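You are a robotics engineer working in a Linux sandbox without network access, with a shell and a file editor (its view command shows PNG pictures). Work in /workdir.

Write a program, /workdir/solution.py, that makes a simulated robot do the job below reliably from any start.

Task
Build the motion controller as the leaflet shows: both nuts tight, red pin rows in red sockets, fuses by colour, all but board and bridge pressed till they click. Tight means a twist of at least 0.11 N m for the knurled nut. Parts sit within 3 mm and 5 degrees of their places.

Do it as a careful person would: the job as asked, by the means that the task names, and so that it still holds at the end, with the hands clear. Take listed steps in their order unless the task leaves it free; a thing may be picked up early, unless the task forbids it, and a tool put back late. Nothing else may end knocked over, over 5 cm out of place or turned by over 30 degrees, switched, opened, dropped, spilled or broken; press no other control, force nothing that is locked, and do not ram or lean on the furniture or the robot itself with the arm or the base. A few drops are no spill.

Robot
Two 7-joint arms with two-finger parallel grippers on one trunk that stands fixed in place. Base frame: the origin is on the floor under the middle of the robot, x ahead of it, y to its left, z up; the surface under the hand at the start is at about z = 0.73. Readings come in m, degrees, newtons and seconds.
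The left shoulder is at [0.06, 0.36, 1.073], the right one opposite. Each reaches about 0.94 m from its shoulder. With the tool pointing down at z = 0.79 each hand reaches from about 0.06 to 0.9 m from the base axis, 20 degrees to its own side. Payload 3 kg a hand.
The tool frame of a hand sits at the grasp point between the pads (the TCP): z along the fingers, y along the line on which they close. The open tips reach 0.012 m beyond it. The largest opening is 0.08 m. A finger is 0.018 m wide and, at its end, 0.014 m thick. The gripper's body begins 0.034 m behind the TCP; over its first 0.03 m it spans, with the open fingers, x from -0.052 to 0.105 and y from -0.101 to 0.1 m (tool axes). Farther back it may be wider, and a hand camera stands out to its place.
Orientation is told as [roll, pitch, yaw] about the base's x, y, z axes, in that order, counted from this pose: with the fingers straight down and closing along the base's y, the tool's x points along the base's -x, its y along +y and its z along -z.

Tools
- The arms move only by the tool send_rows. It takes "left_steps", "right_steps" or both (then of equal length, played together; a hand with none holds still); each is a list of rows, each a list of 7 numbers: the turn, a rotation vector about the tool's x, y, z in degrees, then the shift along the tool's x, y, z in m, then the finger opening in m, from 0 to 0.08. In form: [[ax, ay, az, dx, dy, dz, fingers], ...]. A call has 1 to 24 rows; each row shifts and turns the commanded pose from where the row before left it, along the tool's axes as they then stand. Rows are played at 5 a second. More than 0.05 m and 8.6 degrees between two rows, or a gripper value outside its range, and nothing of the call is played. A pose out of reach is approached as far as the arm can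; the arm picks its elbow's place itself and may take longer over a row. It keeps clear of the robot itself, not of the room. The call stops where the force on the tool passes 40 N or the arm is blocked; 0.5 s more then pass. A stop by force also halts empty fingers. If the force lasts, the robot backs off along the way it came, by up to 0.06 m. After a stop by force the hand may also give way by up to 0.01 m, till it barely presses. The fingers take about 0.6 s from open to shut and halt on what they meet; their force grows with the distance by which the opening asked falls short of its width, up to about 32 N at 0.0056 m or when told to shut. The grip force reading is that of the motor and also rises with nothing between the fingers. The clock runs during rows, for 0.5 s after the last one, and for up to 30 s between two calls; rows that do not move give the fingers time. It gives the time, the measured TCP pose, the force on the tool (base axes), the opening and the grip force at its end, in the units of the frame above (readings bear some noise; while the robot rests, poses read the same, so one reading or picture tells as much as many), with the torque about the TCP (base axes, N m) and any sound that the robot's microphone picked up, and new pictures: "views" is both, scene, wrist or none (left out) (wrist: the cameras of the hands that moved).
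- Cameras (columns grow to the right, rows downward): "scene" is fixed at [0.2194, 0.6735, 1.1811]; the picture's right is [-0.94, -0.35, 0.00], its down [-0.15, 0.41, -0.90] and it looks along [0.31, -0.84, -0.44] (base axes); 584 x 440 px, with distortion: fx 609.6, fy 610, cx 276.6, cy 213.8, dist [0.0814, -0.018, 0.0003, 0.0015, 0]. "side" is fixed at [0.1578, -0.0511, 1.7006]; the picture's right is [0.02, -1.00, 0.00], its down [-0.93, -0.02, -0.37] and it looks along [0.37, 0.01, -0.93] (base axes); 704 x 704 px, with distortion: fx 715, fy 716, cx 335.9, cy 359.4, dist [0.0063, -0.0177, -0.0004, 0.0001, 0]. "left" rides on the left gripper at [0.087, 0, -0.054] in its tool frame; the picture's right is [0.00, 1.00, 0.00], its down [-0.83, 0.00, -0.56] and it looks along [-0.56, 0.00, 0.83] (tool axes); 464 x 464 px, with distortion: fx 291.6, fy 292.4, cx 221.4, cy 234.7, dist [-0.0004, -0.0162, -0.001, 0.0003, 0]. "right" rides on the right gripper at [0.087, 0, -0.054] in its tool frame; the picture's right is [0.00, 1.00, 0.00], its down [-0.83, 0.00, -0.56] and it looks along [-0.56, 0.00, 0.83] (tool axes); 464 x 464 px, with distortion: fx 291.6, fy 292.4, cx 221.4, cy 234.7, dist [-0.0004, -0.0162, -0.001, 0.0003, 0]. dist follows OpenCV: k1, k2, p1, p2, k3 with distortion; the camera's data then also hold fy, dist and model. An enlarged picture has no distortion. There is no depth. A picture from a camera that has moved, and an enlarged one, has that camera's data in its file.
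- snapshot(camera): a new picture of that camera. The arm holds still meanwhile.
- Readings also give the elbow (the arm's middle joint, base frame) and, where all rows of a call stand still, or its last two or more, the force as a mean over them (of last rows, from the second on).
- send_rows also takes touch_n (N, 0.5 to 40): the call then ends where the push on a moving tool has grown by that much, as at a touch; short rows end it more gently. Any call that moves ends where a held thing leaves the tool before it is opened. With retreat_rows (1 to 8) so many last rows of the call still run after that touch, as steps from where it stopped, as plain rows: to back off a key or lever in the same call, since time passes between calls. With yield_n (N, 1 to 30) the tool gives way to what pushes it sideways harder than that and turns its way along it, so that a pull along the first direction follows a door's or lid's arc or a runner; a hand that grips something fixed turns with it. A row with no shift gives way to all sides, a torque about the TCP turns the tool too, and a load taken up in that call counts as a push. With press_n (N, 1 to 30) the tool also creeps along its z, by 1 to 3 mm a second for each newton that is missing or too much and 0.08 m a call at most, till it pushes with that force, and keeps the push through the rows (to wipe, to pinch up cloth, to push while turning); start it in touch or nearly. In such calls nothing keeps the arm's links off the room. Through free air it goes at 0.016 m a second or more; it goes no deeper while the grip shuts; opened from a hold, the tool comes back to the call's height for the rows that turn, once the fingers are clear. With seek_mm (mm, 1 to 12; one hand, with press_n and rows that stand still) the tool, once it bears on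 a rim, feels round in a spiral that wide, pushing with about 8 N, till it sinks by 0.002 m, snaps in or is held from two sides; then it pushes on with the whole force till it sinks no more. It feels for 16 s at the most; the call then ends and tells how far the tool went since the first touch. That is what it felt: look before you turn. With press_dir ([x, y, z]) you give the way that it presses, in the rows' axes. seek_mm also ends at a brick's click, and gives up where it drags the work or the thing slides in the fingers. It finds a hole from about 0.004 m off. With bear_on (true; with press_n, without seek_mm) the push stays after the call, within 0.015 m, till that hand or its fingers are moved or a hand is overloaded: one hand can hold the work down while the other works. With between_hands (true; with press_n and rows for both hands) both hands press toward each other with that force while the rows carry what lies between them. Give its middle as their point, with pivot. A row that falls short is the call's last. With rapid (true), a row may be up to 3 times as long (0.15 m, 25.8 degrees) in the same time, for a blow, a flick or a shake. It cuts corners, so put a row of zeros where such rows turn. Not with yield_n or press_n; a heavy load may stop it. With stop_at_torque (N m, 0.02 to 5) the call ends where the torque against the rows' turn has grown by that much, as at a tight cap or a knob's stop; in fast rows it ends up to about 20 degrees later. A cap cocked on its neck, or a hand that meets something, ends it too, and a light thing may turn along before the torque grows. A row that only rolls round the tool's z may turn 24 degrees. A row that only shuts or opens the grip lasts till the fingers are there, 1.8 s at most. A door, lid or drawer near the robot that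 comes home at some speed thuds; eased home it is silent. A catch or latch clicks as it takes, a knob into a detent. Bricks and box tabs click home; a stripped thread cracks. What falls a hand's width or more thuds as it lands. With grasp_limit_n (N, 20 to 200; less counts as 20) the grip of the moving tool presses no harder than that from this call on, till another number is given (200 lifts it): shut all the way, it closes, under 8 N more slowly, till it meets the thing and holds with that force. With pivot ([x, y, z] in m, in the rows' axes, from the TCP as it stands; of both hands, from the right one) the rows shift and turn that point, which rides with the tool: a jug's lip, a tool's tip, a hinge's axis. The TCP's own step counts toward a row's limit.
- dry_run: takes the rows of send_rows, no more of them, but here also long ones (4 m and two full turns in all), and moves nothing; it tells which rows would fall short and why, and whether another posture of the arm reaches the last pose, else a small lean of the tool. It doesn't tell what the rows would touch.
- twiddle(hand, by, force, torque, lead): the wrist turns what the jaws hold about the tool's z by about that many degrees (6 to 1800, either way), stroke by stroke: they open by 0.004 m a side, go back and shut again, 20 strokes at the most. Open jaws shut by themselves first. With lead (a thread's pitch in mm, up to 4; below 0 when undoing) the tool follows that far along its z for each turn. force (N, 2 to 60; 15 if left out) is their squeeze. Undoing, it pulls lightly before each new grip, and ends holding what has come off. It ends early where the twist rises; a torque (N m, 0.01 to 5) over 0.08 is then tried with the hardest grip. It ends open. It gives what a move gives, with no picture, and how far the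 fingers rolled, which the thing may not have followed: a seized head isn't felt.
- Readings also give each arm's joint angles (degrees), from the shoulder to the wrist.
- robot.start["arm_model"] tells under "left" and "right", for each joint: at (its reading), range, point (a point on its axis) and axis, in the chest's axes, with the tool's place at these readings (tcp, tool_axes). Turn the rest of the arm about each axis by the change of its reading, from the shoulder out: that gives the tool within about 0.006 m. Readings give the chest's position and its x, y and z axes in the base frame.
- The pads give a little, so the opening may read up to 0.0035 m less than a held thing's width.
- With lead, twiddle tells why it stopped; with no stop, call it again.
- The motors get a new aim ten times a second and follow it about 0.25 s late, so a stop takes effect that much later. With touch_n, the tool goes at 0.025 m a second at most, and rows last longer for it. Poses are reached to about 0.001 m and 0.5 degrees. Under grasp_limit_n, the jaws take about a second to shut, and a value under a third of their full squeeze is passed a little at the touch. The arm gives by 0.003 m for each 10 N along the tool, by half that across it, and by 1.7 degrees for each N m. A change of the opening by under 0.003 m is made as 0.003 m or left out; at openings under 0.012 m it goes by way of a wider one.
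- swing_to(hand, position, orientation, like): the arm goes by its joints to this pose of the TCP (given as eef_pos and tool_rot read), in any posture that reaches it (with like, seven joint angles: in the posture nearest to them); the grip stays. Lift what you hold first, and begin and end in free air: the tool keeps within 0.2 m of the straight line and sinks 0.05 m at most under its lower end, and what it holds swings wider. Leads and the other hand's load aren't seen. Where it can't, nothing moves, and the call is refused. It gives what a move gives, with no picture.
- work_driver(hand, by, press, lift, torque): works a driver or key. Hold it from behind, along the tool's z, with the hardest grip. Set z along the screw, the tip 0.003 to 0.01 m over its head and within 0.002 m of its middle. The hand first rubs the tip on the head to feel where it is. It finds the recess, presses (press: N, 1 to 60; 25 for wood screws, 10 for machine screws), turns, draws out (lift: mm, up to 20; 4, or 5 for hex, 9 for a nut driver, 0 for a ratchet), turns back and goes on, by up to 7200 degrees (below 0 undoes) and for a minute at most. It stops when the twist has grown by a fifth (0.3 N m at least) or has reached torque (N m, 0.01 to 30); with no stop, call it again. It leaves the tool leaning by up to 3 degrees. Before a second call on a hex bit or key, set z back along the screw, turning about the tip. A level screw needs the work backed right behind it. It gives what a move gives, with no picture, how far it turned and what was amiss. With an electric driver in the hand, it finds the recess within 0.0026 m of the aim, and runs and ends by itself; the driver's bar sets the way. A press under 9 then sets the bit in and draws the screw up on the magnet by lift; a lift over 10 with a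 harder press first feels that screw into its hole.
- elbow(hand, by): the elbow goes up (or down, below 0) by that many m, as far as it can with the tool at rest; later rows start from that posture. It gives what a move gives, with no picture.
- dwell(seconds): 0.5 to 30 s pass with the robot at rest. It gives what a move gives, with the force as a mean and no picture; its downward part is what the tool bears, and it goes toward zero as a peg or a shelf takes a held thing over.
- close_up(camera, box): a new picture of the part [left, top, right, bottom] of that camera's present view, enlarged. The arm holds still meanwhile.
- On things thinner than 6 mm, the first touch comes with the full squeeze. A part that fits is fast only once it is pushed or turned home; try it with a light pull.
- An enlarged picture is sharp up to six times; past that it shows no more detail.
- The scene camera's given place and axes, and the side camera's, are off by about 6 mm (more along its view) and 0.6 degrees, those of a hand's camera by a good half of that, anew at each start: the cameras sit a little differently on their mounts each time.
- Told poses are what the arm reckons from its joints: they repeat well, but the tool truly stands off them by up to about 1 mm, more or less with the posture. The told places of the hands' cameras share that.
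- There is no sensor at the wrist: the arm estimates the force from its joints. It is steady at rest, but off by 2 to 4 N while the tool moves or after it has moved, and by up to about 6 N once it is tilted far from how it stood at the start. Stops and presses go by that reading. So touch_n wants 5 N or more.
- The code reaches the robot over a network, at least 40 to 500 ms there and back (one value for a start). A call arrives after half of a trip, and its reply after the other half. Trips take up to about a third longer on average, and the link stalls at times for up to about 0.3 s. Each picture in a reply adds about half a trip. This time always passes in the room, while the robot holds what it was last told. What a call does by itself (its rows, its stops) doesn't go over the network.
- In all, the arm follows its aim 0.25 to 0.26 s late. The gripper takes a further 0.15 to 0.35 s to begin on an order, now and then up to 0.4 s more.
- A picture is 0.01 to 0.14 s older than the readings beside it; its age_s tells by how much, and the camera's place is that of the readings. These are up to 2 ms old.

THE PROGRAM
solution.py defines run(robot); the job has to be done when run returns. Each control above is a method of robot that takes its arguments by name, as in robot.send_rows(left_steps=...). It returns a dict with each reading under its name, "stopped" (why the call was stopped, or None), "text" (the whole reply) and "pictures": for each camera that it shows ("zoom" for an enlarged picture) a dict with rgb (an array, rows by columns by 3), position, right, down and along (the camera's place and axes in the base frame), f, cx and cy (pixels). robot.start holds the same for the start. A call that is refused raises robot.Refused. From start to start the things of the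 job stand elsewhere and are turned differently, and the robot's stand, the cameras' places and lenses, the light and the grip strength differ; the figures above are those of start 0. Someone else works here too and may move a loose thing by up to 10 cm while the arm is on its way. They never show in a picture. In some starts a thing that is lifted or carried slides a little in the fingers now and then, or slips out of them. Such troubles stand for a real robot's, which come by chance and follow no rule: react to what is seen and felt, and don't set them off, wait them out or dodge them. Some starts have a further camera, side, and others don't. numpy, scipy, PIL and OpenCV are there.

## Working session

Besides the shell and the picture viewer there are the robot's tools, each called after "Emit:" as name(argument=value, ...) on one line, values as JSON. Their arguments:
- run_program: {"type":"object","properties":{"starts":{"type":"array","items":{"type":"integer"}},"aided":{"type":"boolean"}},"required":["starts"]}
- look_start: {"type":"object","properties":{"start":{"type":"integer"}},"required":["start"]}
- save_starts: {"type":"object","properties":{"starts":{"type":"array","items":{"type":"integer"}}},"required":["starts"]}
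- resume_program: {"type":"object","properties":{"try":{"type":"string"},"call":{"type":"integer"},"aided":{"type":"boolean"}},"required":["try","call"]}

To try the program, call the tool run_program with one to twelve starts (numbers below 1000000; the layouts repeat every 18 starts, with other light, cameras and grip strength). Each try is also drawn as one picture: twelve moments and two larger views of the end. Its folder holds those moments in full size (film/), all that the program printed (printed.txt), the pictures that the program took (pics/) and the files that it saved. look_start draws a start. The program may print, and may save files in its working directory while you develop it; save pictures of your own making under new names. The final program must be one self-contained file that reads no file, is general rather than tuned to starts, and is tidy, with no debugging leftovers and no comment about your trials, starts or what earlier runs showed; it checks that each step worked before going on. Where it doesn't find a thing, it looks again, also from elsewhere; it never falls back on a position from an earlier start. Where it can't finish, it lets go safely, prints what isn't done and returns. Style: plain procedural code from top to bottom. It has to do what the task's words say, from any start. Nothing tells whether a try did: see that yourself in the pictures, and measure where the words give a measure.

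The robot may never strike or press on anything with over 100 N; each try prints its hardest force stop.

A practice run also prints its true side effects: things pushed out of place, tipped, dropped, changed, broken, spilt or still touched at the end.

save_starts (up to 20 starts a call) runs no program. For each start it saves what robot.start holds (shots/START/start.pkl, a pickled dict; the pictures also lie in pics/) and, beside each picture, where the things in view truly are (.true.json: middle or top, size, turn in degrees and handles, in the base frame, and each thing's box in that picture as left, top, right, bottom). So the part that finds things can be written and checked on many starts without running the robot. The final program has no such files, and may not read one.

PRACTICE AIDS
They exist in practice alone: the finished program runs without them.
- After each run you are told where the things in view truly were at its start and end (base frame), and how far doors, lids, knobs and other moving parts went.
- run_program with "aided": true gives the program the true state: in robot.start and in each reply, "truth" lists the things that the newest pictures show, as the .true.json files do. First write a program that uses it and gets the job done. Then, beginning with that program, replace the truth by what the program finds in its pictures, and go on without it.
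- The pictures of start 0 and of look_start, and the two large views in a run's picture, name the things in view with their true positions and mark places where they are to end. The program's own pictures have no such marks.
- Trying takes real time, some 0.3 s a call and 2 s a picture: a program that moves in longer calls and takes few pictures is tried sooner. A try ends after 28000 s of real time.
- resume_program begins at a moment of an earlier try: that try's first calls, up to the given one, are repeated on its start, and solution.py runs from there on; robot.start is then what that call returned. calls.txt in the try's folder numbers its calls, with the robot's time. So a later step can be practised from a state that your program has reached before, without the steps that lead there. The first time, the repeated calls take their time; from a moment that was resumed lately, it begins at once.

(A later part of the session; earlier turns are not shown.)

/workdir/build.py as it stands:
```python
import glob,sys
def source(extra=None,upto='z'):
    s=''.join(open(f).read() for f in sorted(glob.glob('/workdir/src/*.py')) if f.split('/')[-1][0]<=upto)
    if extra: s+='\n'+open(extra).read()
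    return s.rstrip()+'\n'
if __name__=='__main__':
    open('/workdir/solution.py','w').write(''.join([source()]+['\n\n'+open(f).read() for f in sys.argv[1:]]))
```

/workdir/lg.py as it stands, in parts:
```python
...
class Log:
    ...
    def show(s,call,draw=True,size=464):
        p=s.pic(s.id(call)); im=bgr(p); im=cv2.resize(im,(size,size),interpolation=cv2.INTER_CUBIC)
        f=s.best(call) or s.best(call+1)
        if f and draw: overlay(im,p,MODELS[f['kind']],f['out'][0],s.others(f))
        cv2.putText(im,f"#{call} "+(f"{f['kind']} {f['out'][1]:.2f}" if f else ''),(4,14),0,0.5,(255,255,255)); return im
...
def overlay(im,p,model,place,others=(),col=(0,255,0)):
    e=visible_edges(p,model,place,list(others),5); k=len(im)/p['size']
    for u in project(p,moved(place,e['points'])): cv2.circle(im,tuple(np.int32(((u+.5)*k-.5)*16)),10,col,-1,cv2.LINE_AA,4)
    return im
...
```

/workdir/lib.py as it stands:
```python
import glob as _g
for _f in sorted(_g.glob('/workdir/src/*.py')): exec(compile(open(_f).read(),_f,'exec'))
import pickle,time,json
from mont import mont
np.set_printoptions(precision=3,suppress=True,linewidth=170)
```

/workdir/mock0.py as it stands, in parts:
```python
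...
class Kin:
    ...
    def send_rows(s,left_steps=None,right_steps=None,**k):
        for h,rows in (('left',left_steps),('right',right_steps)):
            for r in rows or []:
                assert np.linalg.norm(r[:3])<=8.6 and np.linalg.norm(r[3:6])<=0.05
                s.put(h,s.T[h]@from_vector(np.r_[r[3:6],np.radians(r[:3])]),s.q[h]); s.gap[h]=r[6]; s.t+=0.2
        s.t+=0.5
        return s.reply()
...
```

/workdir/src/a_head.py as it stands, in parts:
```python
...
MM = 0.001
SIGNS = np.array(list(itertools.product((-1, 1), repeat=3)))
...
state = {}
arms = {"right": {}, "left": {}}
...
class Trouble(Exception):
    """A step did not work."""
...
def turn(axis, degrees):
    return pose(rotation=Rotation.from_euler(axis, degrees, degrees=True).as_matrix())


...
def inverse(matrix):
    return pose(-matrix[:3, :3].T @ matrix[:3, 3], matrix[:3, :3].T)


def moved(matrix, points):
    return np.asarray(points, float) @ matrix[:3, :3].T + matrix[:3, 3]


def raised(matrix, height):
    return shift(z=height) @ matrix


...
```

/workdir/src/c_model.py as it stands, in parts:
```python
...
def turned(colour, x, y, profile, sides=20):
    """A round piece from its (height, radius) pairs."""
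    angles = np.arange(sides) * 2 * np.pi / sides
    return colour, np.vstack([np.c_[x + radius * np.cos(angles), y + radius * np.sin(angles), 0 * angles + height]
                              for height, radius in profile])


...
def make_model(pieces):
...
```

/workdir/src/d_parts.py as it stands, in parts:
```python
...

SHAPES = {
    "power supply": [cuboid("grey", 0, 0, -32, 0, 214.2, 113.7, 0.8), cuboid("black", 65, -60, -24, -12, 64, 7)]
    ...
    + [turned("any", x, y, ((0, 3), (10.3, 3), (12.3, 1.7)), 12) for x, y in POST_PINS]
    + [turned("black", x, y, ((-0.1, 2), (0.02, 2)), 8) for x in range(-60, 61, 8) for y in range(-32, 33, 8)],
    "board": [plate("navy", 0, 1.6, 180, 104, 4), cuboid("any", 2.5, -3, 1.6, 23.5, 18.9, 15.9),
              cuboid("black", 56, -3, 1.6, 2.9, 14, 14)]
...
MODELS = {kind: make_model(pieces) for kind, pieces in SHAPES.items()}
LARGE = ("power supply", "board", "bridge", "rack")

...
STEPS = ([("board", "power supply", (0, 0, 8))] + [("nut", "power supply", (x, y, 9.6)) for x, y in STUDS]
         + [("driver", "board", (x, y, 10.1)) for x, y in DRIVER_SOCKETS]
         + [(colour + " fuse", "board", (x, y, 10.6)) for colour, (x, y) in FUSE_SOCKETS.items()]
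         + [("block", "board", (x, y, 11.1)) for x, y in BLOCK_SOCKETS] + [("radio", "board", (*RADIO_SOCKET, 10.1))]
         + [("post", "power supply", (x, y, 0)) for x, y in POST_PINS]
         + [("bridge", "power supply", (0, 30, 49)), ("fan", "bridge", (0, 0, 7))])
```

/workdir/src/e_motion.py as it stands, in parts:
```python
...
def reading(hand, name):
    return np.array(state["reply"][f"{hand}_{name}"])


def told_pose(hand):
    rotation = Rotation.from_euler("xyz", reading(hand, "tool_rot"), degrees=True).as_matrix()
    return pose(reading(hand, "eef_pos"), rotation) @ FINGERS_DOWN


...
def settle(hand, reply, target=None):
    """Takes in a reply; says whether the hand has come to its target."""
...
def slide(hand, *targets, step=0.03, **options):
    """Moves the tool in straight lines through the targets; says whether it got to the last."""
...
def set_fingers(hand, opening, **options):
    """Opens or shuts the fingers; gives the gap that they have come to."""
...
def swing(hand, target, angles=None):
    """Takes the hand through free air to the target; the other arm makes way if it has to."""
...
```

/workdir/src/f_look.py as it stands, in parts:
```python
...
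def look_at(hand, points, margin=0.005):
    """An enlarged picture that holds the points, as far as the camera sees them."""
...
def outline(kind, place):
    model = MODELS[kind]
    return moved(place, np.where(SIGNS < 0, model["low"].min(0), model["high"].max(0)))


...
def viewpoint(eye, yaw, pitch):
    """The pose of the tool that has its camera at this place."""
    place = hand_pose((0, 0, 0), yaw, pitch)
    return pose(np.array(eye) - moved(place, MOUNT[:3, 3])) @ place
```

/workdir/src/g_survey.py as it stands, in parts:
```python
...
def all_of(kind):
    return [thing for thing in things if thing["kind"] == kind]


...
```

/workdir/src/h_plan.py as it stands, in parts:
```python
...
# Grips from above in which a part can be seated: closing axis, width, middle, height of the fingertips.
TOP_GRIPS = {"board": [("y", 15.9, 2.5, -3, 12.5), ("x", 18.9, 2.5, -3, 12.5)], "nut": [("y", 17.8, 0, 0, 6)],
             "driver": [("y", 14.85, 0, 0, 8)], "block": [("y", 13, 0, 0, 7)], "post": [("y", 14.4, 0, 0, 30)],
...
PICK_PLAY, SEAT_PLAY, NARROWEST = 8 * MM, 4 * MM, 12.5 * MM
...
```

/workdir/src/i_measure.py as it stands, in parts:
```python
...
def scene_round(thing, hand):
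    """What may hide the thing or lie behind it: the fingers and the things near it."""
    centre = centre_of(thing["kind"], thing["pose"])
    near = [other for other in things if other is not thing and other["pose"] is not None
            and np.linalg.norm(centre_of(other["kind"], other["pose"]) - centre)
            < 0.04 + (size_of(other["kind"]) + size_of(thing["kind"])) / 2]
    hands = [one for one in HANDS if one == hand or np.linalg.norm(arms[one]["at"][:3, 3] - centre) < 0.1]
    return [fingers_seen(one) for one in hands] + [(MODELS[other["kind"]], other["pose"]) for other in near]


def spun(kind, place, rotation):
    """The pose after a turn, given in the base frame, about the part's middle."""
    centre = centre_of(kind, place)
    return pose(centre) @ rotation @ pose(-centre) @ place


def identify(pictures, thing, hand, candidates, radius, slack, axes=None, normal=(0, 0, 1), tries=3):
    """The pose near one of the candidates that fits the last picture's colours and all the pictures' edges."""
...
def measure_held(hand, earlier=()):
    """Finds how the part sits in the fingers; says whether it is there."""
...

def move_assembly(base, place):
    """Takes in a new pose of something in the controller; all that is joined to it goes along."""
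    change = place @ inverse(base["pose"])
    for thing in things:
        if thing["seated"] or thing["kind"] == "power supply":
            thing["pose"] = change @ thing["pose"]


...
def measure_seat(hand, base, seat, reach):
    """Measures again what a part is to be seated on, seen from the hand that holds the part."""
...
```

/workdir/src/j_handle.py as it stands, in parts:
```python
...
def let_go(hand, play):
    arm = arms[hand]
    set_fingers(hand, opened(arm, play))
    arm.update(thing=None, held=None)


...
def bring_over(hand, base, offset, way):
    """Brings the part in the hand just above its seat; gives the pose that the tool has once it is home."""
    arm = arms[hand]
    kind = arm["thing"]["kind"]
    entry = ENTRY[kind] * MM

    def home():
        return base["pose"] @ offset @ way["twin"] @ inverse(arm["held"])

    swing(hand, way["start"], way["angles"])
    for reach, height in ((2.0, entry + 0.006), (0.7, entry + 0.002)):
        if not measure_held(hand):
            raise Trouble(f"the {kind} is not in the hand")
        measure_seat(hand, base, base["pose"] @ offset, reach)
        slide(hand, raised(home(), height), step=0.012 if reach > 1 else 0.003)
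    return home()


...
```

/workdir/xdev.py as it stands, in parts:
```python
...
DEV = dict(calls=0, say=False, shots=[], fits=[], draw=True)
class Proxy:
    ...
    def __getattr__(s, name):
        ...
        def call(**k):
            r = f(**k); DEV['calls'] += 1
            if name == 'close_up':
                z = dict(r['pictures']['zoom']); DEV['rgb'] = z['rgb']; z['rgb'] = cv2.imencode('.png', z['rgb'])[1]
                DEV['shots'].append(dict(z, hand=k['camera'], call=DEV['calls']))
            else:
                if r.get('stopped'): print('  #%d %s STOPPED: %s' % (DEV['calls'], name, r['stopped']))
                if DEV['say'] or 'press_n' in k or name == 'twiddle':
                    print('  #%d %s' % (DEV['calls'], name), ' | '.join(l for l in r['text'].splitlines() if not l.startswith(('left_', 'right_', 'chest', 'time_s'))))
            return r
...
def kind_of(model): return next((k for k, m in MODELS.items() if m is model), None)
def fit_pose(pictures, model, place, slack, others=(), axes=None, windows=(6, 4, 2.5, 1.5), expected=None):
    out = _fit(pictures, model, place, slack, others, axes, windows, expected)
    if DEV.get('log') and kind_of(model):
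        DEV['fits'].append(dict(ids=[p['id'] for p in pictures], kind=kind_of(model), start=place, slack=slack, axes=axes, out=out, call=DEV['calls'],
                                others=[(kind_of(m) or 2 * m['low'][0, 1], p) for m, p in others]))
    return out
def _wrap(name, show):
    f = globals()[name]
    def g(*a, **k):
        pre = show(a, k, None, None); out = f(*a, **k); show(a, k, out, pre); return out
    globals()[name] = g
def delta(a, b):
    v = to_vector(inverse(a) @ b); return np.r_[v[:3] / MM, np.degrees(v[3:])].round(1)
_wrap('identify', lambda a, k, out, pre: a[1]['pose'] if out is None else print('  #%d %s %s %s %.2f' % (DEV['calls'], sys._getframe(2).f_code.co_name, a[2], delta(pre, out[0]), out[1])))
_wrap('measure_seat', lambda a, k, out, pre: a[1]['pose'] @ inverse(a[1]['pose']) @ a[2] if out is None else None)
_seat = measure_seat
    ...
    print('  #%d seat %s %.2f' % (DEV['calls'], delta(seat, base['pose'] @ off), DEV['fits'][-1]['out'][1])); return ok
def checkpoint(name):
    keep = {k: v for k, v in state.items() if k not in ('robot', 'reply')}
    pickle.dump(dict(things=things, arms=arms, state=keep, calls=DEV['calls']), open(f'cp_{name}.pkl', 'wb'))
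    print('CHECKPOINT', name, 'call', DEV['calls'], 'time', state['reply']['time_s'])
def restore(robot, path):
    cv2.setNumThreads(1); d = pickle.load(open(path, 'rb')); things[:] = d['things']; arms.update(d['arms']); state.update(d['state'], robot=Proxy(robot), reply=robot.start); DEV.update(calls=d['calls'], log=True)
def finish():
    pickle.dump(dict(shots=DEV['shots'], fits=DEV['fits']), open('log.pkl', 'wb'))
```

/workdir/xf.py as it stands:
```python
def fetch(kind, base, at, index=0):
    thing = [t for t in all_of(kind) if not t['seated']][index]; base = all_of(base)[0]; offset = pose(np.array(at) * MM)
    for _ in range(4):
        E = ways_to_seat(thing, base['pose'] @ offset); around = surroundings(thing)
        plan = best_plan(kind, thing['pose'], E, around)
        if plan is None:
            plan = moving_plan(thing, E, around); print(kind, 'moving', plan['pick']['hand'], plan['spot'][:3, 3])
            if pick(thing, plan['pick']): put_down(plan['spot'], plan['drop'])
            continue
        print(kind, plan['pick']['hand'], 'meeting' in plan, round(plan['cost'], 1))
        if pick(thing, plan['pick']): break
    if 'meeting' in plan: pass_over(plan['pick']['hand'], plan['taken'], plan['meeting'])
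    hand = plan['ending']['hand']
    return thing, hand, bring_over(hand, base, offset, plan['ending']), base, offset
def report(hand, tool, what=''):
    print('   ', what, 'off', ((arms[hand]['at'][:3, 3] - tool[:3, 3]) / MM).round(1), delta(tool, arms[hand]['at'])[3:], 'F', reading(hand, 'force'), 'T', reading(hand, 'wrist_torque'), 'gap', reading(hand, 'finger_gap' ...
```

View /workdir/v/a.jpg

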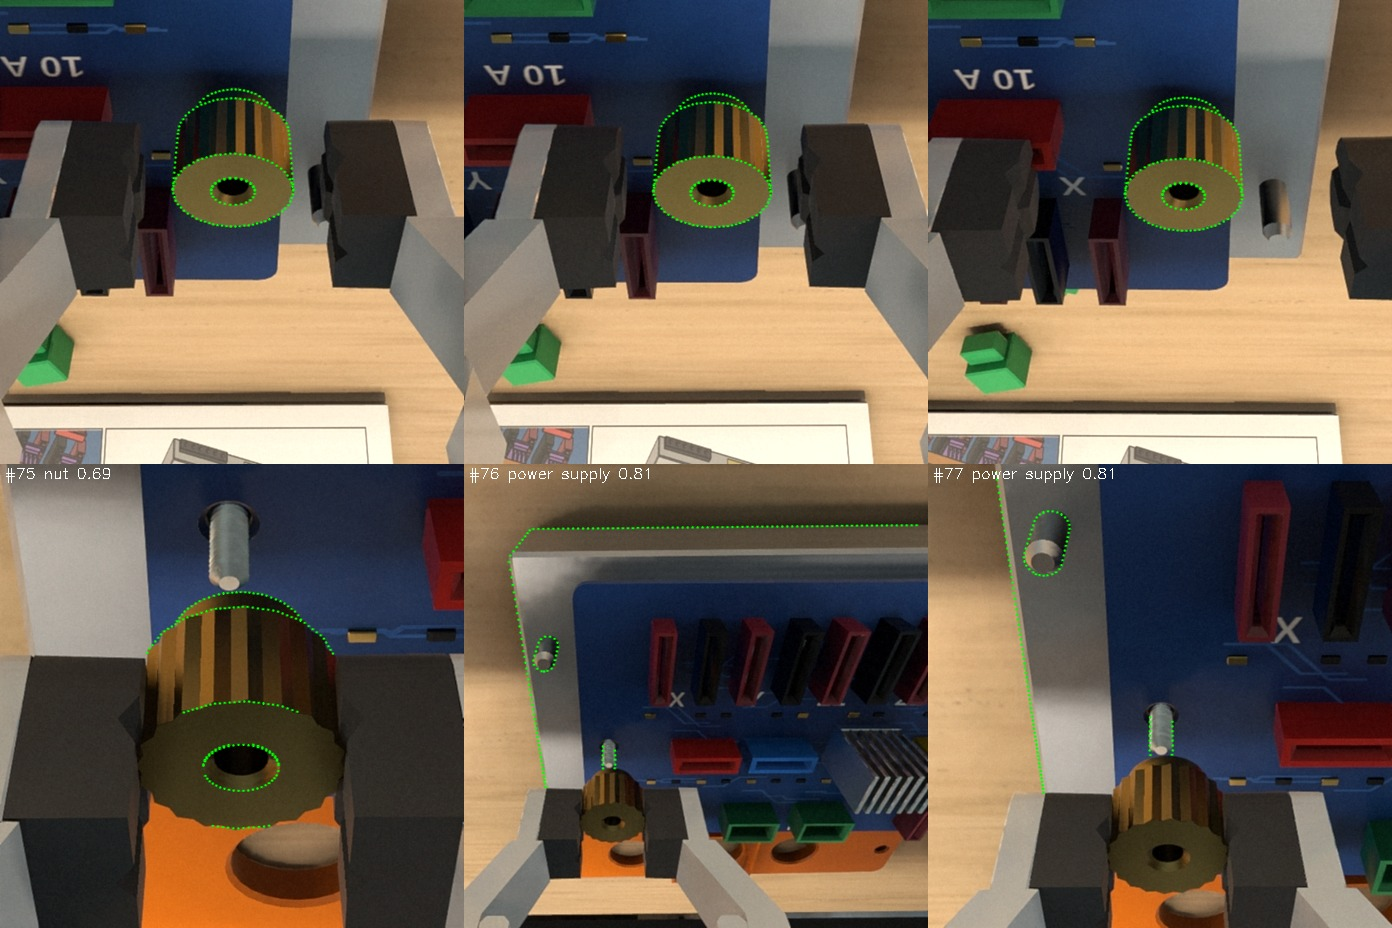

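```bash
cd /workdir; cat > x3.py <<'EOF'
def run(robot):
    restore(robot, '/workdir/runs/012_start0/cp_nut.pkl'); hand='right'; tool=state['tool']; thing=arms[hand]['thing']
    try:
        let_go(hand, PICK_PLAY); slide(hand, raised(tool, 0.0046)); report(hand, tool)
        for by in (1200,900,360):
            t=time.time()
            r=state['robot'].twiddle(hand=hand, by=by, force=15, lead=0.05, torque=0.2); settle(hand, r); report(hand, tool, f'{time.time()-t:.0f}s real')
            look_at(hand, outline('nut', thing['pose']), 0.02)
        print({k:v for k,v in r.items() if not k.startswith(('left','right','chest','text'))})
    finally: finish()
EOF
python3 build.py xdev.py xf.py x3.py
```

```text
(no output)
```

Emit:
resume_program(try="012_start0", call=79)

```text
start 0: the program ran to its end; ended at 238 s after 8 calls; force stops 0; side effects: none; picture: runs/013_start0/film.png
truly, at the start (base frame, m): power supply middle [0.503, -0.131, 0.755], turned -90.0 degrees; control board middle [0.603, 0.095, 0.742], turned -70.0 degrees; fan bridge middle [0.383, -0.11, 0.736], turned 91.0 degrees; stepper driver middle [0.442, 0.121, 0.737], turned -56.0 degrees; stepper driver middle [0.569, 0.26, 0.737], turned -10.0 degrees; stepper driver middle [0.469, 0.238, 0.737], turned -176.0 degrees; stepper driver middle [0.38, 0.204, 0.737], turned -178.0 degrees; stepper driver middle [0.423, 0.058, 0.737], turned 23.0 degrees; stepper driver middle [0.385, 0.156, 0.737], turned 66.0 degrees; radio module middle [0.392, -0.346, 0.738], turned 6.0 degrees; ten amp fuse middle [0.579, -0.39, 0.733], turned -101.0 degrees; fifteen amp fuse middle [0.621, -0.211, 0.733], turned 50.0 degrees; twenty amp fuse middle [0.665, -0.327, 0.745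], turned -89.0 degrees; terminal block middle [0.488, -0.268, 0.736], turned 58.0 degrees; terminal block middle [0.671, -0.121, 0.736], turned 108.0 degrees; terminal block middle [0.61, -0.091, 0.736], turned -112.0 degrees
truly, at the end (base frame, m): power supply middle [0.503, -0.132, 0.755], turned -90.0 degrees; control board middle [0.506, -0.132, 0.782], turned -90.0 degrees; fan bridge middle [0.383, -0.11, 0.736], turned 91.0 degrees; stepper driver middle [0.442, 0.121, 0.737], turned -56.0 degrees; stepper driver middle [0.569, 0.26, 0.737], turned -10.0 degrees; stepper driver middle [0.469, 0.238, 0.737], turned -176.0 degrees; stepper driver middle [0.38, 0.204, 0.737], turned -178.0 degrees; stepper driver middle [0.423, 0.058, 0.737], turned 23.0 degrees; stepper driver middle [0.385, 0.156, 0.737], turned 66.0 degrees; radio module middle [0.392, -0.346, 0.738], turned 6.0 degrees; fifteen amp fuse middle [0.621, -0.211, 0.733], turned 50.0 degrees; terminal block middle [0.671, -0.121, 0.736], turned 108.0 degrees; terminal block middle [0.61, -0.091, 0.736], turned -112.0 degrees; knurled nut middle [0.502, -0.051, 0.779], turned -1.0 degrees; fan post middle [0.418, -0.243, 0.76], turned -71.0 degrees; fan post middle [0.363, -0.287, 0.76], turned -79.0 degrees
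     off [0.  0.  4.6] [0. 0. 0.] F [-0.1 -0.1  0. ] T [ 0.   -0.1   0.16] gap 0.0257
  #82 twiddle fingers rolled: 1180.0 | strokes: 7
    97s real off [-1.7 -0.8  4.3] [  0.8  -0.2 -79.6] F [-0.3 -1.7 -1.8] T [ 0.12 -0.17  0.12] gap 0.0277
  #84 twiddle fingers rolled: 900.0 | strokes: 6
    111s real off [ 0.3 -1.9  3.8] [  0.4   0.  -78.5] F [ 0.5  0.3 -0.8] T [ 0.03 -0.08  0.06] gap 0.0277
  #86 twiddle STOPPED: the twist at the wrist rose to the torque asked for
  #86 twiddle fingers rolled: 140.0 | strokes: 3 | stopped: the twist at the wrist rose to the torque asked for
    41s real off [-0.6 -2.1  4. ] [  0.5   0.4 -99.1] F [ 0.8 -0.2  0.4] T [ 0.14 -0.1   0.07] gap 0.0275
{'stopped': 'the twist at the wrist rose to the torque asked for', 'time_s': 237.9, 'fingers rolled': 140.0, 'strokes': 3, 'pictures': {}}
```

```bash
cd /workdir; cat > x3.py <<'EOF'
def run(robot):
    restore(robot, '/workdir/runs/012_start0/cp_nut.pkl'); hand='right'; tool=state['tool']; DEV['calls']=87
    try:
        settle(hand, robot.start); arms[hand]['opening']=0.028
        at=arms[hand]['at'].copy(); at[:3,3]=raised(tool,0.0042)[:3,3]+(-0.0005,-0.001,0); slide(hand,at)
        set_fingers(hand,0); report(hand,tool)
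        for i in range(14):
            slide(hand,arms[hand]['at']@turn('z',3 if i<8 else 8)); r=state['reply']
            print(i,delta(tool,told_pose(hand))[5],reading(hand,'wrist_torque')[2],[l for l in r['text'].splitlines() if not l.startswith(('left_','right_','chest','time_s','right joints'))], [k for k in r if 'sound' in k or 'heard' in k])
    finally: finish()
EOF
python3 build.py xdev.py xf.py x3.py
```

```text
(no output)
```

Emit:
resume_program(try="013_start0", call=87)

```text
start 0: the program ran to its end; ended at 252 s after 16 calls; force stops 0; side effects: ctl nut0 is still touched; picture: runs/014_start0/film.png
truly, at the start (base frame, m): power supply middle [0.503, -0.131, 0.755], turned -90.0 degrees; control board middle [0.603, 0.095, 0.742], turned -70.0 degrees; fan bridge middle [0.383, -0.11, 0.736], turned 91.0 degrees; stepper driver middle [0.442, 0.121, 0.737], turned -56.0 degrees; stepper driver middle [0.569, 0.26, 0.737], turned -10.0 degrees; stepper driver middle [0.469, 0.238, 0.737], turned -176.0 degrees; stepper driver middle [0.38, 0.204, 0.737], turned -178.0 degrees; stepper driver middle [0.423, 0.058, 0.737], turned 23.0 degrees; stepper driver middle [0.385, 0.156, 0.737], turned 66.0 degrees; radio module middle [0.392, -0.346, 0.738], turned 6.0 degrees; ten amp fuse middle [0.579, -0.39, 0.733], turned -101.0 degrees; fifteen amp fuse middle [0.621, -0.211, 0.733], turned 50.0 degrees; twenty amp fuse middle [0.665, -0.327, 0.745], turned -89.0 degrees; terminal block middle [0.488, -0.268, 0.736], turned 58.0 degrees; terminal block middle [0.671, -0.121, 0.736], turned 108.0 degrees; terminal block middle [0.61, -0.091, 0.736], turned -112.0 degrees
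truly, at the end (base frame, m): power supply middle [0.504, -0.132, 0.755], turned -91.0 degrees; control board middle [0.507, -0.132, 0.782], turned -91.0 degrees; fan bridge middle [0.383, -0.11, 0.736], turned 91.0 degrees; stepper driver middle [0.442, 0.121, 0.737], turned -56.0 degrees; stepper driver middle [0.569, 0.26, 0.737], turned -10.0 degrees; stepper driver middle [0.469, 0.238, 0.737], turned -176.0 degrees; stepper driver middle [0.38, 0.204, 0.737], turned -178.0 degrees; stepper driver middle [0.423, 0.058, 0.737], turned 23.0 degrees; stepper driver middle [0.385, 0.156, 0.737], turned 66.0 degrees; radio module middle [0.392, -0.346, 0.738], turned 6.0 degrees; fifteen amp fuse middle [0.621, -0.211, 0.733], turned 50.0 degrees; terminal block middle [0.671, -0.121, 0.736], turned 108.0 degrees; terminal block middle [0.61, -0.091, 0.736], turned -112.0 degrees; knurled nut middle [0.504, -0.051, 0.779], turned -3.0 degrees; fan post middle [0.418, -0.243, 0.76], turned -71.0 degrees; fan post middle [0.363, -0.287, 0.76], turned -79.0 degrees
     off [-0.5 -1.   4.2] [  0.6   0.6 -99.6] F [-1.3 -0.2  1.3] T [ 0.11 -0.08  0.13] gap 0.0165
0 -96.6 0.16 [] []
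1 -93.7 0.1 [] []
2 -90.6 0.2 [] []
3 -87.6 0.14 [] []
4 -84.5 0.07 [] []
5 -81.5 0.08 [] []
6 -78.4 0.14 [] []
7 -75.6 0.0 [] []
8 -67.8 0.13 [] []
9 -59.7 0.11 [] []
10 -51.2 0.03 [] []
11 -49.0 -0.11 ['right hand out of reach, approached as far as the arm can: row 1 (row 1: joint 7 at its end (1 is at the shoulder); short by 0.0 m and 6.0 degrees)'] []
12 -49.1 -0.08 ['right hand out of reach, approached as far as the arm can: row 1 (row 1: joint 7 at its end (1 is at the shoulder); short by 0.0 m and 4.0 degrees)'] []
13 -49.1 -0.07 ['right hand out of reach, approached as far as the arm can: row 1 (row 1: joint 7 at its end (1 is at the shoulder); short by 0.0 m and 4.0 degrees)'] []
```

```bash
cd /workdir; cat > x3.py <<'EOF'
def run(robot):
    restore(robot, '/workdir/runs/012_start0/cp_nut.pkl'); hand='right'; tool=state['tool']; DEV['calls']=87
    R=state['robot']
    def step(a,tag):
        op=arms[hand]['opening']; n=int(np.ceil(abs(a)/4))
        r=R.send_rows(right_steps=[[0,0,a/n,0,0,0,op]]*n+[[0]*6+[op]]*4); settle(hand,r); return f"{delta(tool,told_pose(hand))[5]}:{reading(hand,'wrist_torque')[2]:.2f}"
    try:
        settle(hand, robot.start); arms[hand]['opening']=0.028
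        at=arms[hand]['at']@turn('z',-70); at[:3,3]=raised(tool,0.0042)[:3,3]+(-0.0005,-0.001,0); slide(hand,at)
        print('open',[step(a,'') for a in (0,8,8,8,8,-8,-8,-8,-8,0)]); print(state['reply']['text'])
        look_at(hand, outline('nut', arms[hand]['thing']['pose']), 0.01)
        set_fingers(hand,0); report(hand,tool)
        print('shut',[step(a,'') for a in (0,0,4,4,8,8,8,8,16,16,0,0)]); report(hand,tool)
        print([round(R.dwell(seconds=2)['right_wrist_torque'][2],2) for i in range(3)])
        set_fingers(hand,0.028); print('open',[step(a,'') for a in (0,0,0)])
        look_at(hand, outline('nut', arms[hand]['thing']['pose']), 0.01)
    finally: finish()
EOF
python3 build.py xdev.py xf.py x3.py
```

```text
(no output)
```

Emit:
resume_program(try="013_start0", call=87)

```text
start 0: the program crashed; ended at 240 s after 1 calls; force stops 0; side effects: none; picture: runs/015_start0/film.png
truly, at the start (base frame, m): power supply middle [0.503, -0.131, 0.755], turned -90.0 degrees; control board middle [0.603, 0.095, 0.742], turned -70.0 degrees; fan bridge middle [0.383, -0.11, 0.736], turned 91.0 degrees; stepper driver middle [0.442, 0.121, 0.737], turned -56.0 degrees; stepper driver middle [0.569, 0.26, 0.737], turned -10.0 degrees; stepper driver middle [0.469, 0.238, 0.737], turned -176.0 degrees; stepper driver middle [0.38, 0.204, 0.737], turned -178.0 degrees; stepper driver middle [0.423, 0.058, 0.737], turned 23.0 degrees; stepper driver middle [0.385, 0.156, 0.737], turned 66.0 degrees; radio module middle [0.392, -0.346, 0.738], turned 6.0 degrees; ten amp fuse middle [0.579, -0.39, 0.733], turned -101.0 degrees; fifteen amp fuse middle [0.621, -0.211, 0.733], turned 50.0 degrees; twenty amp fuse middle [0.665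, -0.327, 0.745], turned -89.0 degrees; terminal block middle [0.488, -0.268, 0.736], turned 58.0 degrees; terminal block middle [0.671, -0.121, 0.736], turned 108.0 degrees; terminal block middle [0.61, -0.091, 0.736], turned -112.0 degrees
truly, at the end (base frame, m): power supply middle [0.503, -0.132, 0.755], turned -90.0 degrees; control board middle [0.506, -0.132, 0.782], turned -90.0 degrees; fan bridge middle [0.383, -0.11, 0.736], turned 91.0 degrees; stepper driver middle [0.442, 0.121, 0.737], turned -56.0 degrees; stepper driver middle [0.569, 0.26, 0.737], turned -10.0 degrees; stepper driver middle [0.469, 0.238, 0.737], turned -176.0 degrees; stepper driver middle [0.38, 0.204, 0.737], turned -178.0 degrees; stepper driver middle [0.423, 0.058, 0.737], turned 23.0 degrees; stepper driver middle [0.385, 0.156, 0.737], turned 66.0 degrees; radio module middle [0.392, -0.346, 0.738], turned 6.0 degrees; ten amp fuse middle [0.579, -0.39, 0.733], turned -101.0 degrees; fifteen amp fuse middle [0.621, -0.211, 0.733], turned 50.0 degrees; twenty amp fuse middle [0.665, -0.327, 0.745], turned -89.0 degrees; terminal block middle [0.671, -0.121, 0.736], turned 108.0 degrees; terminal block middle [0.61, -0.091, 0.736], turned -112.0 degrees; knurled nut middle [0.502, -0.051, 0.779], turned -1.0 degrees
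Traceback (most recent call last):
  File "solution.py", line 1741, in run
    print('open',[step(a,'') for a in (0,8,8,8,8,-8,-8,-8,-8,0)]); print(state['reply']['text'])
                  ~~~~^^^^^^
  File "solution.py", line 1737, in step
    r=R.send_rows(right_steps=[[0,0,a/n,0,0,0,op]]*n+[[0]*6+[op]]*4); settle(hand,r); return f"{delta(tool,told_pose(hand))[5]}:{reading(hand,'wrist_torque')[2]:.2f}"
                                    ~^~
ZeroDivisionError: division by zero
```

```bash
cd /workdir; sed -i 's/n=int(np.ceil(abs(a)\/4))/n=max(1,int(np.ceil(abs(a)\/4)))/' x3.py; python3 build.py xdev.py xf.py x3.py
```

```text
(no output)
```

Emit:
resume_program(try="013_start0", call=87)

```text
start 0: the program ran to its end; ended at 295 s after 33 calls; force stops 0; side effects: none; picture: runs/016_start0/film.png
truly, at the start (base frame, m): power supply middle [0.503, -0.131, 0.755], turned -90.0 degrees; control board middle [0.603, 0.095, 0.742], turned -70.0 degrees; fan bridge middle [0.383, -0.11, 0.736], turned 91.0 degrees; stepper driver middle [0.442, 0.121, 0.737], turned -56.0 degrees; stepper driver middle [0.569, 0.26, 0.737], turned -10.0 degrees; stepper driver middle [0.469, 0.238, 0.737], turned -176.0 degrees; stepper driver middle [0.38, 0.204, 0.737], turned -178.0 degrees; stepper driver middle [0.423, 0.058, 0.737], turned 23.0 degrees; stepper driver middle [0.385, 0.156, 0.737], turned 66.0 degrees; radio module middle [0.392, -0.346, 0.738], turned 6.0 degrees; ten amp fuse middle [0.579, -0.39, 0.733], turned -101.0 degrees; fifteen amp fuse middle [0.621, -0.211, 0.733], turned 50.0 degrees; twenty amp fuse middle [0.665, -0.327, 0.745], turned -89.0 degrees; terminal block middle [0.488, -0.268, 0.736], turned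 58.0 degrees; terminal block middle [0.671, -0.121, 0.736], turned 108.0 degrees; terminal block middle [0.61, -0.091, 0.736], turned -112.0 degrees
truly, at the end (base frame, m): power supply middle [0.503, -0.132, 0.755], turned -90.0 degrees; control board middle [0.506, -0.132, 0.782], turned -90.0 degrees; fan bridge middle [0.383, -0.11, 0.736], turned 91.0 degrees; stepper driver middle [0.442, 0.121, 0.737], turned -56.0 degrees; stepper driver middle [0.569, 0.26, 0.737], turned -10.0 degrees; stepper driver middle [0.469, 0.238, 0.737], turned -176.0 degrees; stepper driver middle [0.38, 0.204, 0.737], turned -178.0 degrees; stepper driver middle [0.423, 0.058, 0.737], turned 23.0 degrees; stepper driver middle [0.385, 0.156, 0.737], turned 66.0 degrees; radio module middle [0.392, -0.346, 0.738], turned 6.0 degrees; ten amp fuse middle [0.579, -0.39, 0.733], turned -101.0 degrees; fifteen amp fuse middle [0.621, -0.211, 0.733], turned 50.0 degrees; twenty amp fuse middle [0.665, -0.327, 0.745], turned -89.0 degrees; terminal block middle [0.671, -0.121, 0.736], turned 108.0 degrees; terminal block middle [0.61, -0.091, 0.736], turned -112.0 degrees; knurled nut middle [0.502, -0.051, 0.779], turned -4.0 degrees
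open ['-169.3:0.01', '-161.5:0.05', '-153.5:0.16', '-145.4:0.12', '-137.3:0.09', '-145.5:0.12', '-153.3:0.02', '-161.5:0.05', '-169.5:0.09', '-169.4:0.08']
time_s: 258.1
left_eef_pos: [0.42, 0.4002, 1.0497]
left_tool_rot: [0.0, 0.0, -0.1]
left_force: [-0.1, -0.8, 1.6]
left_mean force: [-0.15, -0.79, 1.58]
left_wrist_torque: [0.04, -0.09, -0.16]
left_finger_gap: 0.0801
left_grasp_force: 0.0
left_joint angles: [-2.2, -32.0, -4.0, 153.1, -2.5, 58.8, -4.4]
left_elbow: [-0.0379, 0.362, 1.385]
right_eef_pos: [0.5032, -0.051, 0.7949]
right_tool_rot: [0.2, 0.0, -10.6]
right_force: [-1.9, -0.5, -0.6]
right_mean force: [-1.88, -0.48, -0.66]
right_wrist_torque: [0.13, -0.32, 0.08]
right_finger_gap: 0.0275
right_grasp_force: 0.0
right_joint angles: [38.9, 27.2, -3.6, 128.3, 4.4, 24.5, 42.3]
right_elbow: [0.2329, -0.2271, 1.316]
right joints allow a turn about the tool's z of: [110.0, -290.0]
chest position: [-0.0001, -0.0, 1.073]
chest axes: [[1.0, 0.0, 0.0], [0.0, 1.0, 0.0], [0.0, 0.0, 1.0]]
     off [ 1.9 -0.9  3.9] [   0.2    0.8 -169.4] F [-1.6 -1.2 -0.4] T [-0.06 -0.27  0.15] gap 0.0165
shut ['-169.4:0.15', '-169.4:0.21', '-165.6:0.07', '-161.7:0.12', '-153.5:0.09', '-145.4:0.06', '-137.4:-0.01', '-129.7:0.23', '-113.5:0.18', '-97.7:0.13', '-97.6:0.13', '-97.6:0.11']
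     off [ 0.3 -2.5  3.3] [  0.8   0.5 -97.6] F [-2.6 -2.  -1.4] T [ 0.17 -0.09  0.11] gap 0.0165
[0.14, 0.13, 0.06]
open ['-97.6:0.02', '-97.6:0.03', '-97.6:0.02']
```

```bash
cd /workdir; cat > x3.py <<'EOF'
def run(robot):
    restore(robot, '/workdir/runs/012_start0/cp_nut.pkl'); hand='right'; tool=state['tool']; DEV['calls']=87
    R=state['robot']
    def step(a,n=4,mean=1):
        op=arms[hand]['opening']
        r=R.send_rows(right_steps=[[0,0,a/n,0,0,0,op]]*n); settle(hand,r)
        T=[reading(hand,'wrist_torque')[2]]+[R.dwell(seconds=0.5)['right_wrist_torque'][2] for i in range(mean-1)]
        return f"{delta(tool,told_pose(hand))[5]}:{np.mean(T):.2f}"
    try:
        settle(hand, robot.start); arms[hand]['opening']=0.028
        at=arms[hand]['at']@turn('z',-40); at[:3,3]=raised(tool,0.0038)[:3,3]+(-0.0005,-0.001,0); slide(hand,at)
        print('open',[step(a,mean=8) for a in (10,-10)])
        set_fingers(hand,0); report(hand,tool); print(reading(hand,'grasp_force'))
        print('shut',[step(a,mean=8) for a in (0,20,20,-10,-10,-20)]); report(hand,tool)
        set_fingers(hand,0.028); print('open',[step(a,mean=8) for a in (0,)])
    finally: finish()
EOF
python3 build.py xdev.py xf.py x3.py
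```

```text
(no output)
```

Emit:
resume_program(try="013_start0", call=87)

```text
start 0: the program ran to its end; ended at 325 s after 75 calls; force stops 0; side effects: none; picture: runs/017_start0/film.png
truly, at the start (base frame, m): power supply middle [0.503, -0.131, 0.755], turned -90.0 degrees; control board middle [0.603, 0.095, 0.742], turned -70.0 degrees; fan bridge middle [0.383, -0.11, 0.736], turned 91.0 degrees; stepper driver middle [0.442, 0.121, 0.737], turned -56.0 degrees; stepper driver middle [0.569, 0.26, 0.737], turned -10.0 degrees; stepper driver middle [0.469, 0.238, 0.737], turned -176.0 degrees; stepper driver middle [0.38, 0.204, 0.737], turned -178.0 degrees; stepper driver middle [0.423, 0.058, 0.737], turned 23.0 degrees; stepper driver middle [0.385, 0.156, 0.737], turned 66.0 degrees; radio module middle [0.392, -0.346, 0.738], turned 6.0 degrees; ten amp fuse middle [0.579, -0.39, 0.733], turned -101.0 degrees; fifteen amp fuse middle [0.621, -0.211, 0.733], turned 50.0 degrees; twenty amp fuse middle [0.665, -0.327, 0.745], turned -89.0 degrees; terminal block middle [0.488, -0.268, 0.736], turned 58.0 degrees; terminal block middle [0.671, -0.121, 0.736], turned 108.0 degrees; terminal block middle [0.61, -0.091, 0.736], turned -112.0 degrees
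truly, at the end (base frame, m): power supply middle [0.503, -0.131, 0.755], turned -90.0 degrees; control board middle [0.507, -0.131, 0.782], turned -91.0 degrees; fan bridge middle [0.383, -0.11, 0.736], turned 91.0 degrees; stepper driver middle [0.442, 0.121, 0.737], turned -56.0 degrees; stepper driver middle [0.569, 0.26, 0.737], turned -10.0 degrees; stepper driver middle [0.469, 0.238, 0.737], turned -176.0 degrees; stepper driver middle [0.38, 0.204, 0.737], turned -178.0 degrees; stepper driver middle [0.423, 0.058, 0.737], turned 23.0 degrees; stepper driver middle [0.385, 0.156, 0.737], turned 66.0 degrees; radio module middle [0.392, -0.346, 0.738], turned 6.0 degrees; ten amp fuse middle [0.579, -0.39, 0.733], turned -101.0 degrees; fifteen amp fuse middle [0.621, -0.211, 0.733], turned 50.0 degrees; twenty amp fuse middle [0.665, -0.327, 0.745], turned -89.0 degrees; terminal block middle [0.671, -0.121, 0.736], turned 108.0 degrees; terminal block middle [0.61, -0.091, 0.736], turned -112.0 degrees; knurled nut middle [0.503, -0.05, 0.779], turned 31.0 degrees
open ['-129.5:0.03', '-139.2:0.17']
     off [-0.1 -1.5  3.4] [   0.5    0.8 -139.6] F [-1.1 -2.2 -0.3] T [ 0.11 -0.18  0.14] gap 0.0165
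31.8
shut ['-139.5:0.14', '-119.7:0.08', '-99.7:0.10', '-109.1:-0.02', '-119.1:0.10', '-139.6:0.07']
     off [-0.8 -1.5  3.6] [   0.4    1.  -140. ] F [ 1.5 -1.5 -0.8] T [ 0.26 -0.12  0.11] gap 0.0165
open ['-139.4:0.08']
```

```bash
cd /workdir; python3 - <<'EOF'
import re
def sub(f,a,b,n=1):
    s=open(f).read(); assert a in s,(f,a); open(f,'w').write(s.replace(a,b))
sub('src/d_parts.py','''
    + [turned("black", x, y, ((-0.1, 2), (0.02, 2)), 8) for x in range(-60, 61, 8) for y in range(-32, 33, 8)],''',''' + VENTS,''')
sub('src/d_parts.py','''SHAPES = {''','''VENTS = [turned("black", x, y, ((-0.1, 2), (0.02, 2)), 8) for x in range(-60, 61, 8) for y in range(-32, 33, 8)]
SHAPES = {''')
sub('src/d_parts.py','LARGE = ("power supply", "board", "bridge", "rack")','LARGE = ("power supply", "board", "bridge", "rack", "controller")')
sub('src/h_plan.py','("y", 17.8, 0, 0, 6)','("y", 17.8, 0, 0, 6.5)')
s=open('src/i_measure.py').read()
s=s[:s.index('def move_assembly')]+'''def joined():
    """The power supply and all that is seated on it."""
    return [thing for thing in things if thing["seated"] or thing["kind"] == "power supply"]


def controller():
    """What has been built so far, as one thing."""
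    supply, parts = all_of("power supply")[0], [thing for thing in things if thing["seated"]]
    pieces = SHAPES["power supply"][:-len(VENTS) if parts else None]
    pieces += [(colour, moved(inverse(supply["pose"]) @ thing["pose"], points * MM) / MM) for thing in parts
               for colour, points in SHAPES[thing["kind"]] if points[:, 2].max() > 0]
    if len(pieces) != len(MODELS.get("controller", dict(colour=()))["colour"]):
        MODELS["controller"] = make_model(pieces)
    return dict(kind="controller", pose=supply["pose"])


def move_controller(place):
    change = place @ inverse(all_of("power supply")[0]["pose"])
    for thing in joined():
        thing["pose"] = change @ thing["pose"]


def measure_supply():
    """Finds the power supply exactly, and which way round it stands."""
    whole = controller()
    centre = whole["pose"][:3, 3]
    hand = "right" if centre[1] < 0 else "left"
    pictures = []
    for aside in (0.05, -0.05):
        swing(hand, viewpoint(centre + (-0.12, aside, 0.22), 0, 5))
        pictures.append(look_at(hand, outline("controller", whole["pose"]), 0.02))
        candidates = [spun("controller", whole["pose"], turn("z", half + angle))
                      for half in (0, 180) for angle in np.arange(-6, 6.1, 1.5)]
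        place, score = identify(pictures, whole, hand, candidates, 0.02, (3, 3, 1, 0.3, 0.3, 2), tries=4)
        if score > 0.42:
            whole["pose"] = place
    if score <= 0.42:
        raise Trouble("the power supply could not be measured")
    move_controller(place)


def measure_controller(hand, seat, reach):
    """Measures the controller again, with a closer look at a seat; says whether it is where it was."""
    whole = controller()
    pictures = [look_at(hand, outline("controller", whole["pose"]))]
    if reach < 0.002 and not (arms[hand]["thing"] and arms[hand]["thing"]["kind"] in LARGE):
        pictures.append(look_at(hand, moved(seat, SIGNS * (0.028, 0.028, 0.005))))
    place, score = identify(pictures[::-1], whole, hand, [whole["pose"]], reach, (2, 2, 1, 0.2, 0.2, 0.7))
    if score > 0.42:
        move_controller(place)
    return score > 0.42


'''
s=s.replace('''    near = [other for other in things if other is not thing and other["pose"] is not None
''','''    own = joined() if thing["kind"] == "controller" else [thing]
    near = [other for other in things if all(other is not one for one in own) and other["pose"] is not None
''')
open('src/i_measure.py','w').write(s)
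sub('src/j_handle.py','''for reach, height in ((2.0, entry + 0.006), (0.7, entry + 0.002)):''','''for reach, height in ((0.006, entry + 0.006), (0.0, entry + 0.002)):''')
sub('src/j_handle.py','''        measure_seat(hand, base, base["pose"] @ offset, reach)
        slide(hand, raised(home(), height), step=0.012 if reach > 1 else 0.003)''','''        if not measure_controller(hand, base["pose"] @ offset, reach):
            raise Trouble("the controller is not where it was")
        slide(hand, raised(home(), height), step=0.012 if reach else 0.003)''')
s=open('xdev.py').read()
a=s.index("_wrap('measure_seat'"); b=s.index('def checkpoint')
s=s[:a]+s[b:]
s=s.replace("if DEV['say'] or 'press_n' in k or name == 'twiddle':","extra = {a: b for a, b in r.items() if not a.startswith(('left_', 'right_', 'chest', 'time_s', 'text', 'pictures', 'stopped', 'right joints', 'left joints'))}\n                if extra: print('  #%d' % DEV['calls'], extra)\n                if DEV['say']:")
s=s.replace("r['stopped']))","r['stopped'].split(';')[0]))")
s=s.replace("DEV['fits'].append(dict(ids","DEV['fits'].append(dict(model=model if kind_of(model) == 'controller' else None, ids")
open('xdev.py','w').write(s)
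sub('lg.py',"overlay(im,p,MODELS[f['kind']],","overlay(im,p,f.get('model') or MODELS[f['kind']],")
EOF
cat > x3.py <<'EOF'
def push(hand,tool,force,**k):
    arm = arms[hand]; down = (arm["at"][:3, :3].T @ (0, 0, -1)).tolist()
    settle(hand, state["robot"].send_rows(**{hand + "_steps": [[0.0] * 6 + [arm["opening"]]] * 8}, press_n=force, press_dir=down, **k)); report(hand,tool,f'press {force}')
def run(robot):
    restore(robot, '/workdir/runs/012_start0/cp_board.pkl')
    try:
      for i in (3,12,9):
        thing, hand, tool, base, offset = fetch(*STEPS[i]); state['tool']=tool; checkpoint(f'over{i}')
        slide(hand, raised(tool, -0.002), step=0.002, touch_n=5); report(hand, tool)
        for force in (8,15,22,29):
            push(hand,tool,force)
        measure_held(hand)
        let_go(hand, SEAT_PLAY); slide(hand, raised(arms[hand]['at'], 0.02)); thing.update(pose=base['pose'] @ offset, seated=True)
        look_at(hand,outline(thing['kind'],thing['pose']),0.01)
        checkpoint(f'done{i}')
    finally: finish()
EOF
python3 build.py xdev.py xf.py x3.py
```

```text
(no output)
```

Emit:
resume_program(try="012_start0", call=59)

```text
start 0: the program crashed; ended at 82 s after 12 calls; force stops 0; side effects: ctl driver2 is still touched; picture: runs/018_start0/film.png
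truly, at the start (base frame, m): power supply middle [0.503, -0.131, 0.755], turned -90.0 degrees; control board middle [0.603, 0.095, 0.742], turned -70.0 degrees; fan bridge middle [0.383, -0.11, 0.736], turned 91.0 degrees; stepper driver middle [0.442, 0.121, 0.737], turned -56.0 degrees; stepper driver middle [0.569, 0.26, 0.737], turned -10.0 degrees; stepper driver middle [0.469, 0.238, 0.737], turned -176.0 degrees; stepper driver middle [0.38, 0.204, 0.737], turned -178.0 degrees; stepper driver middle [0.423, 0.058, 0.737], turned 23.0 degrees; stepper driver middle [0.385, 0.156, 0.737], turned 66.0 degrees; radio module middle [0.392, -0.346, 0.738], turned 6.0 degrees; ten amp fuse middle [0.579, -0.39, 0.733], turned -101.0 degrees; fifteen amp fuse middle [0.621, -0.211, 0.733], turned 50.0 degrees; twenty amp fuse middle [0.665, -0.327, 0.745], turned -89.0 degrees; terminal block middle [0.488, -0.268, 0.736], turned 58.0 degrees; terminal block middle [0.671, -0.121, 0.736], turned 108.0 degrees; terminal block middle [0.61, -0.091, 0.736], turned -112.0 degrees
truly, at the end (base frame, m): power supply middle [0.503, -0.131, 0.755], turned -90.0 degrees; control board middle [0.506, -0.131, 0.782], turned -90.0 degrees; fan bridge middle [0.383, -0.11, 0.736], turned 91.0 degrees; stepper driver middle [0.442, 0.121, 0.737], turned -56.0 degrees; stepper driver middle [0.569, 0.26, 0.737], turned -10.0 degrees; stepper driver middle [0.46, -0.077, 0.946], turned -90.0 degrees; stepper driver middle [0.38, 0.204, 0.737], turned -178.0 degrees; stepper driver middle [0.423, 0.058, 0.737], turned 23.0 degrees; stepper driver middle [0.385, 0.156, 0.737], turned 66.0 degrees; radio module middle [0.392, -0.346, 0.738], turned 6.0 degrees; ten amp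 fuse middle [0.579, -0.39, 0.733], turned -101.0 degrees; fifteen amp fuse middle [0.621, -0.211, 0.733], turned 50.0 degrees; twenty amp fuse middle [0.665, -0.327, 0.745], turned -89.0 degrees; terminal block middle [0.671, -0.121, 0.736], turned 108.0 degrees; terminal block middle [0.61, -0.091, 0.736], turned -112.0 degrees; knurled nut middle [0.492, -0.308, 0.737], turned -91.0 degrees
driver right True 4.1
  #62 measure_loose right [ 0.1  3.6 -0.4  2.6  0.2 -0.5] 0.90
  #64 measure_loose right [-0.3  0.   0.1  0.   0.  -0. ] 0.86
  #68 measure_held right [ 0.2  0.  -0.7  0.2  0.1 -0.1] 0.87
  #71 measure_held right [-0.2 -0.  -1.1 -0.  -5.   0. ] 0.10
Traceback (most recent call last):
  File "solution.py", line 1751, in run
    thing, hand, tool, base, offset = fetch(*STEPS[i]); state['tool']=tool; checkpoint(f'over{i}')
                                      ~~~~~^^^^^^^^^^^
  File "solution.py", line 1737, in fetch
    if 'meeting' in plan: pass_over(plan['pick']['hand'], plan['taken'], plan['meeting'])
                          ~~~~~~~~~^^^^^^^^^^^^^^^^^^^^^^^^^^^^^^^^^^^^^^^^^^^^^^^^^^^^^^
  File "solution.py", line 1620, in pass_over
    raise Trouble(f"the {kind} is not in the hand")
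<run_path>.Trouble: the driver is not in the hand
```

```bash
cd /workdir; python3 lg.py 018 62 64 68 71
```

```text
(no output)
```

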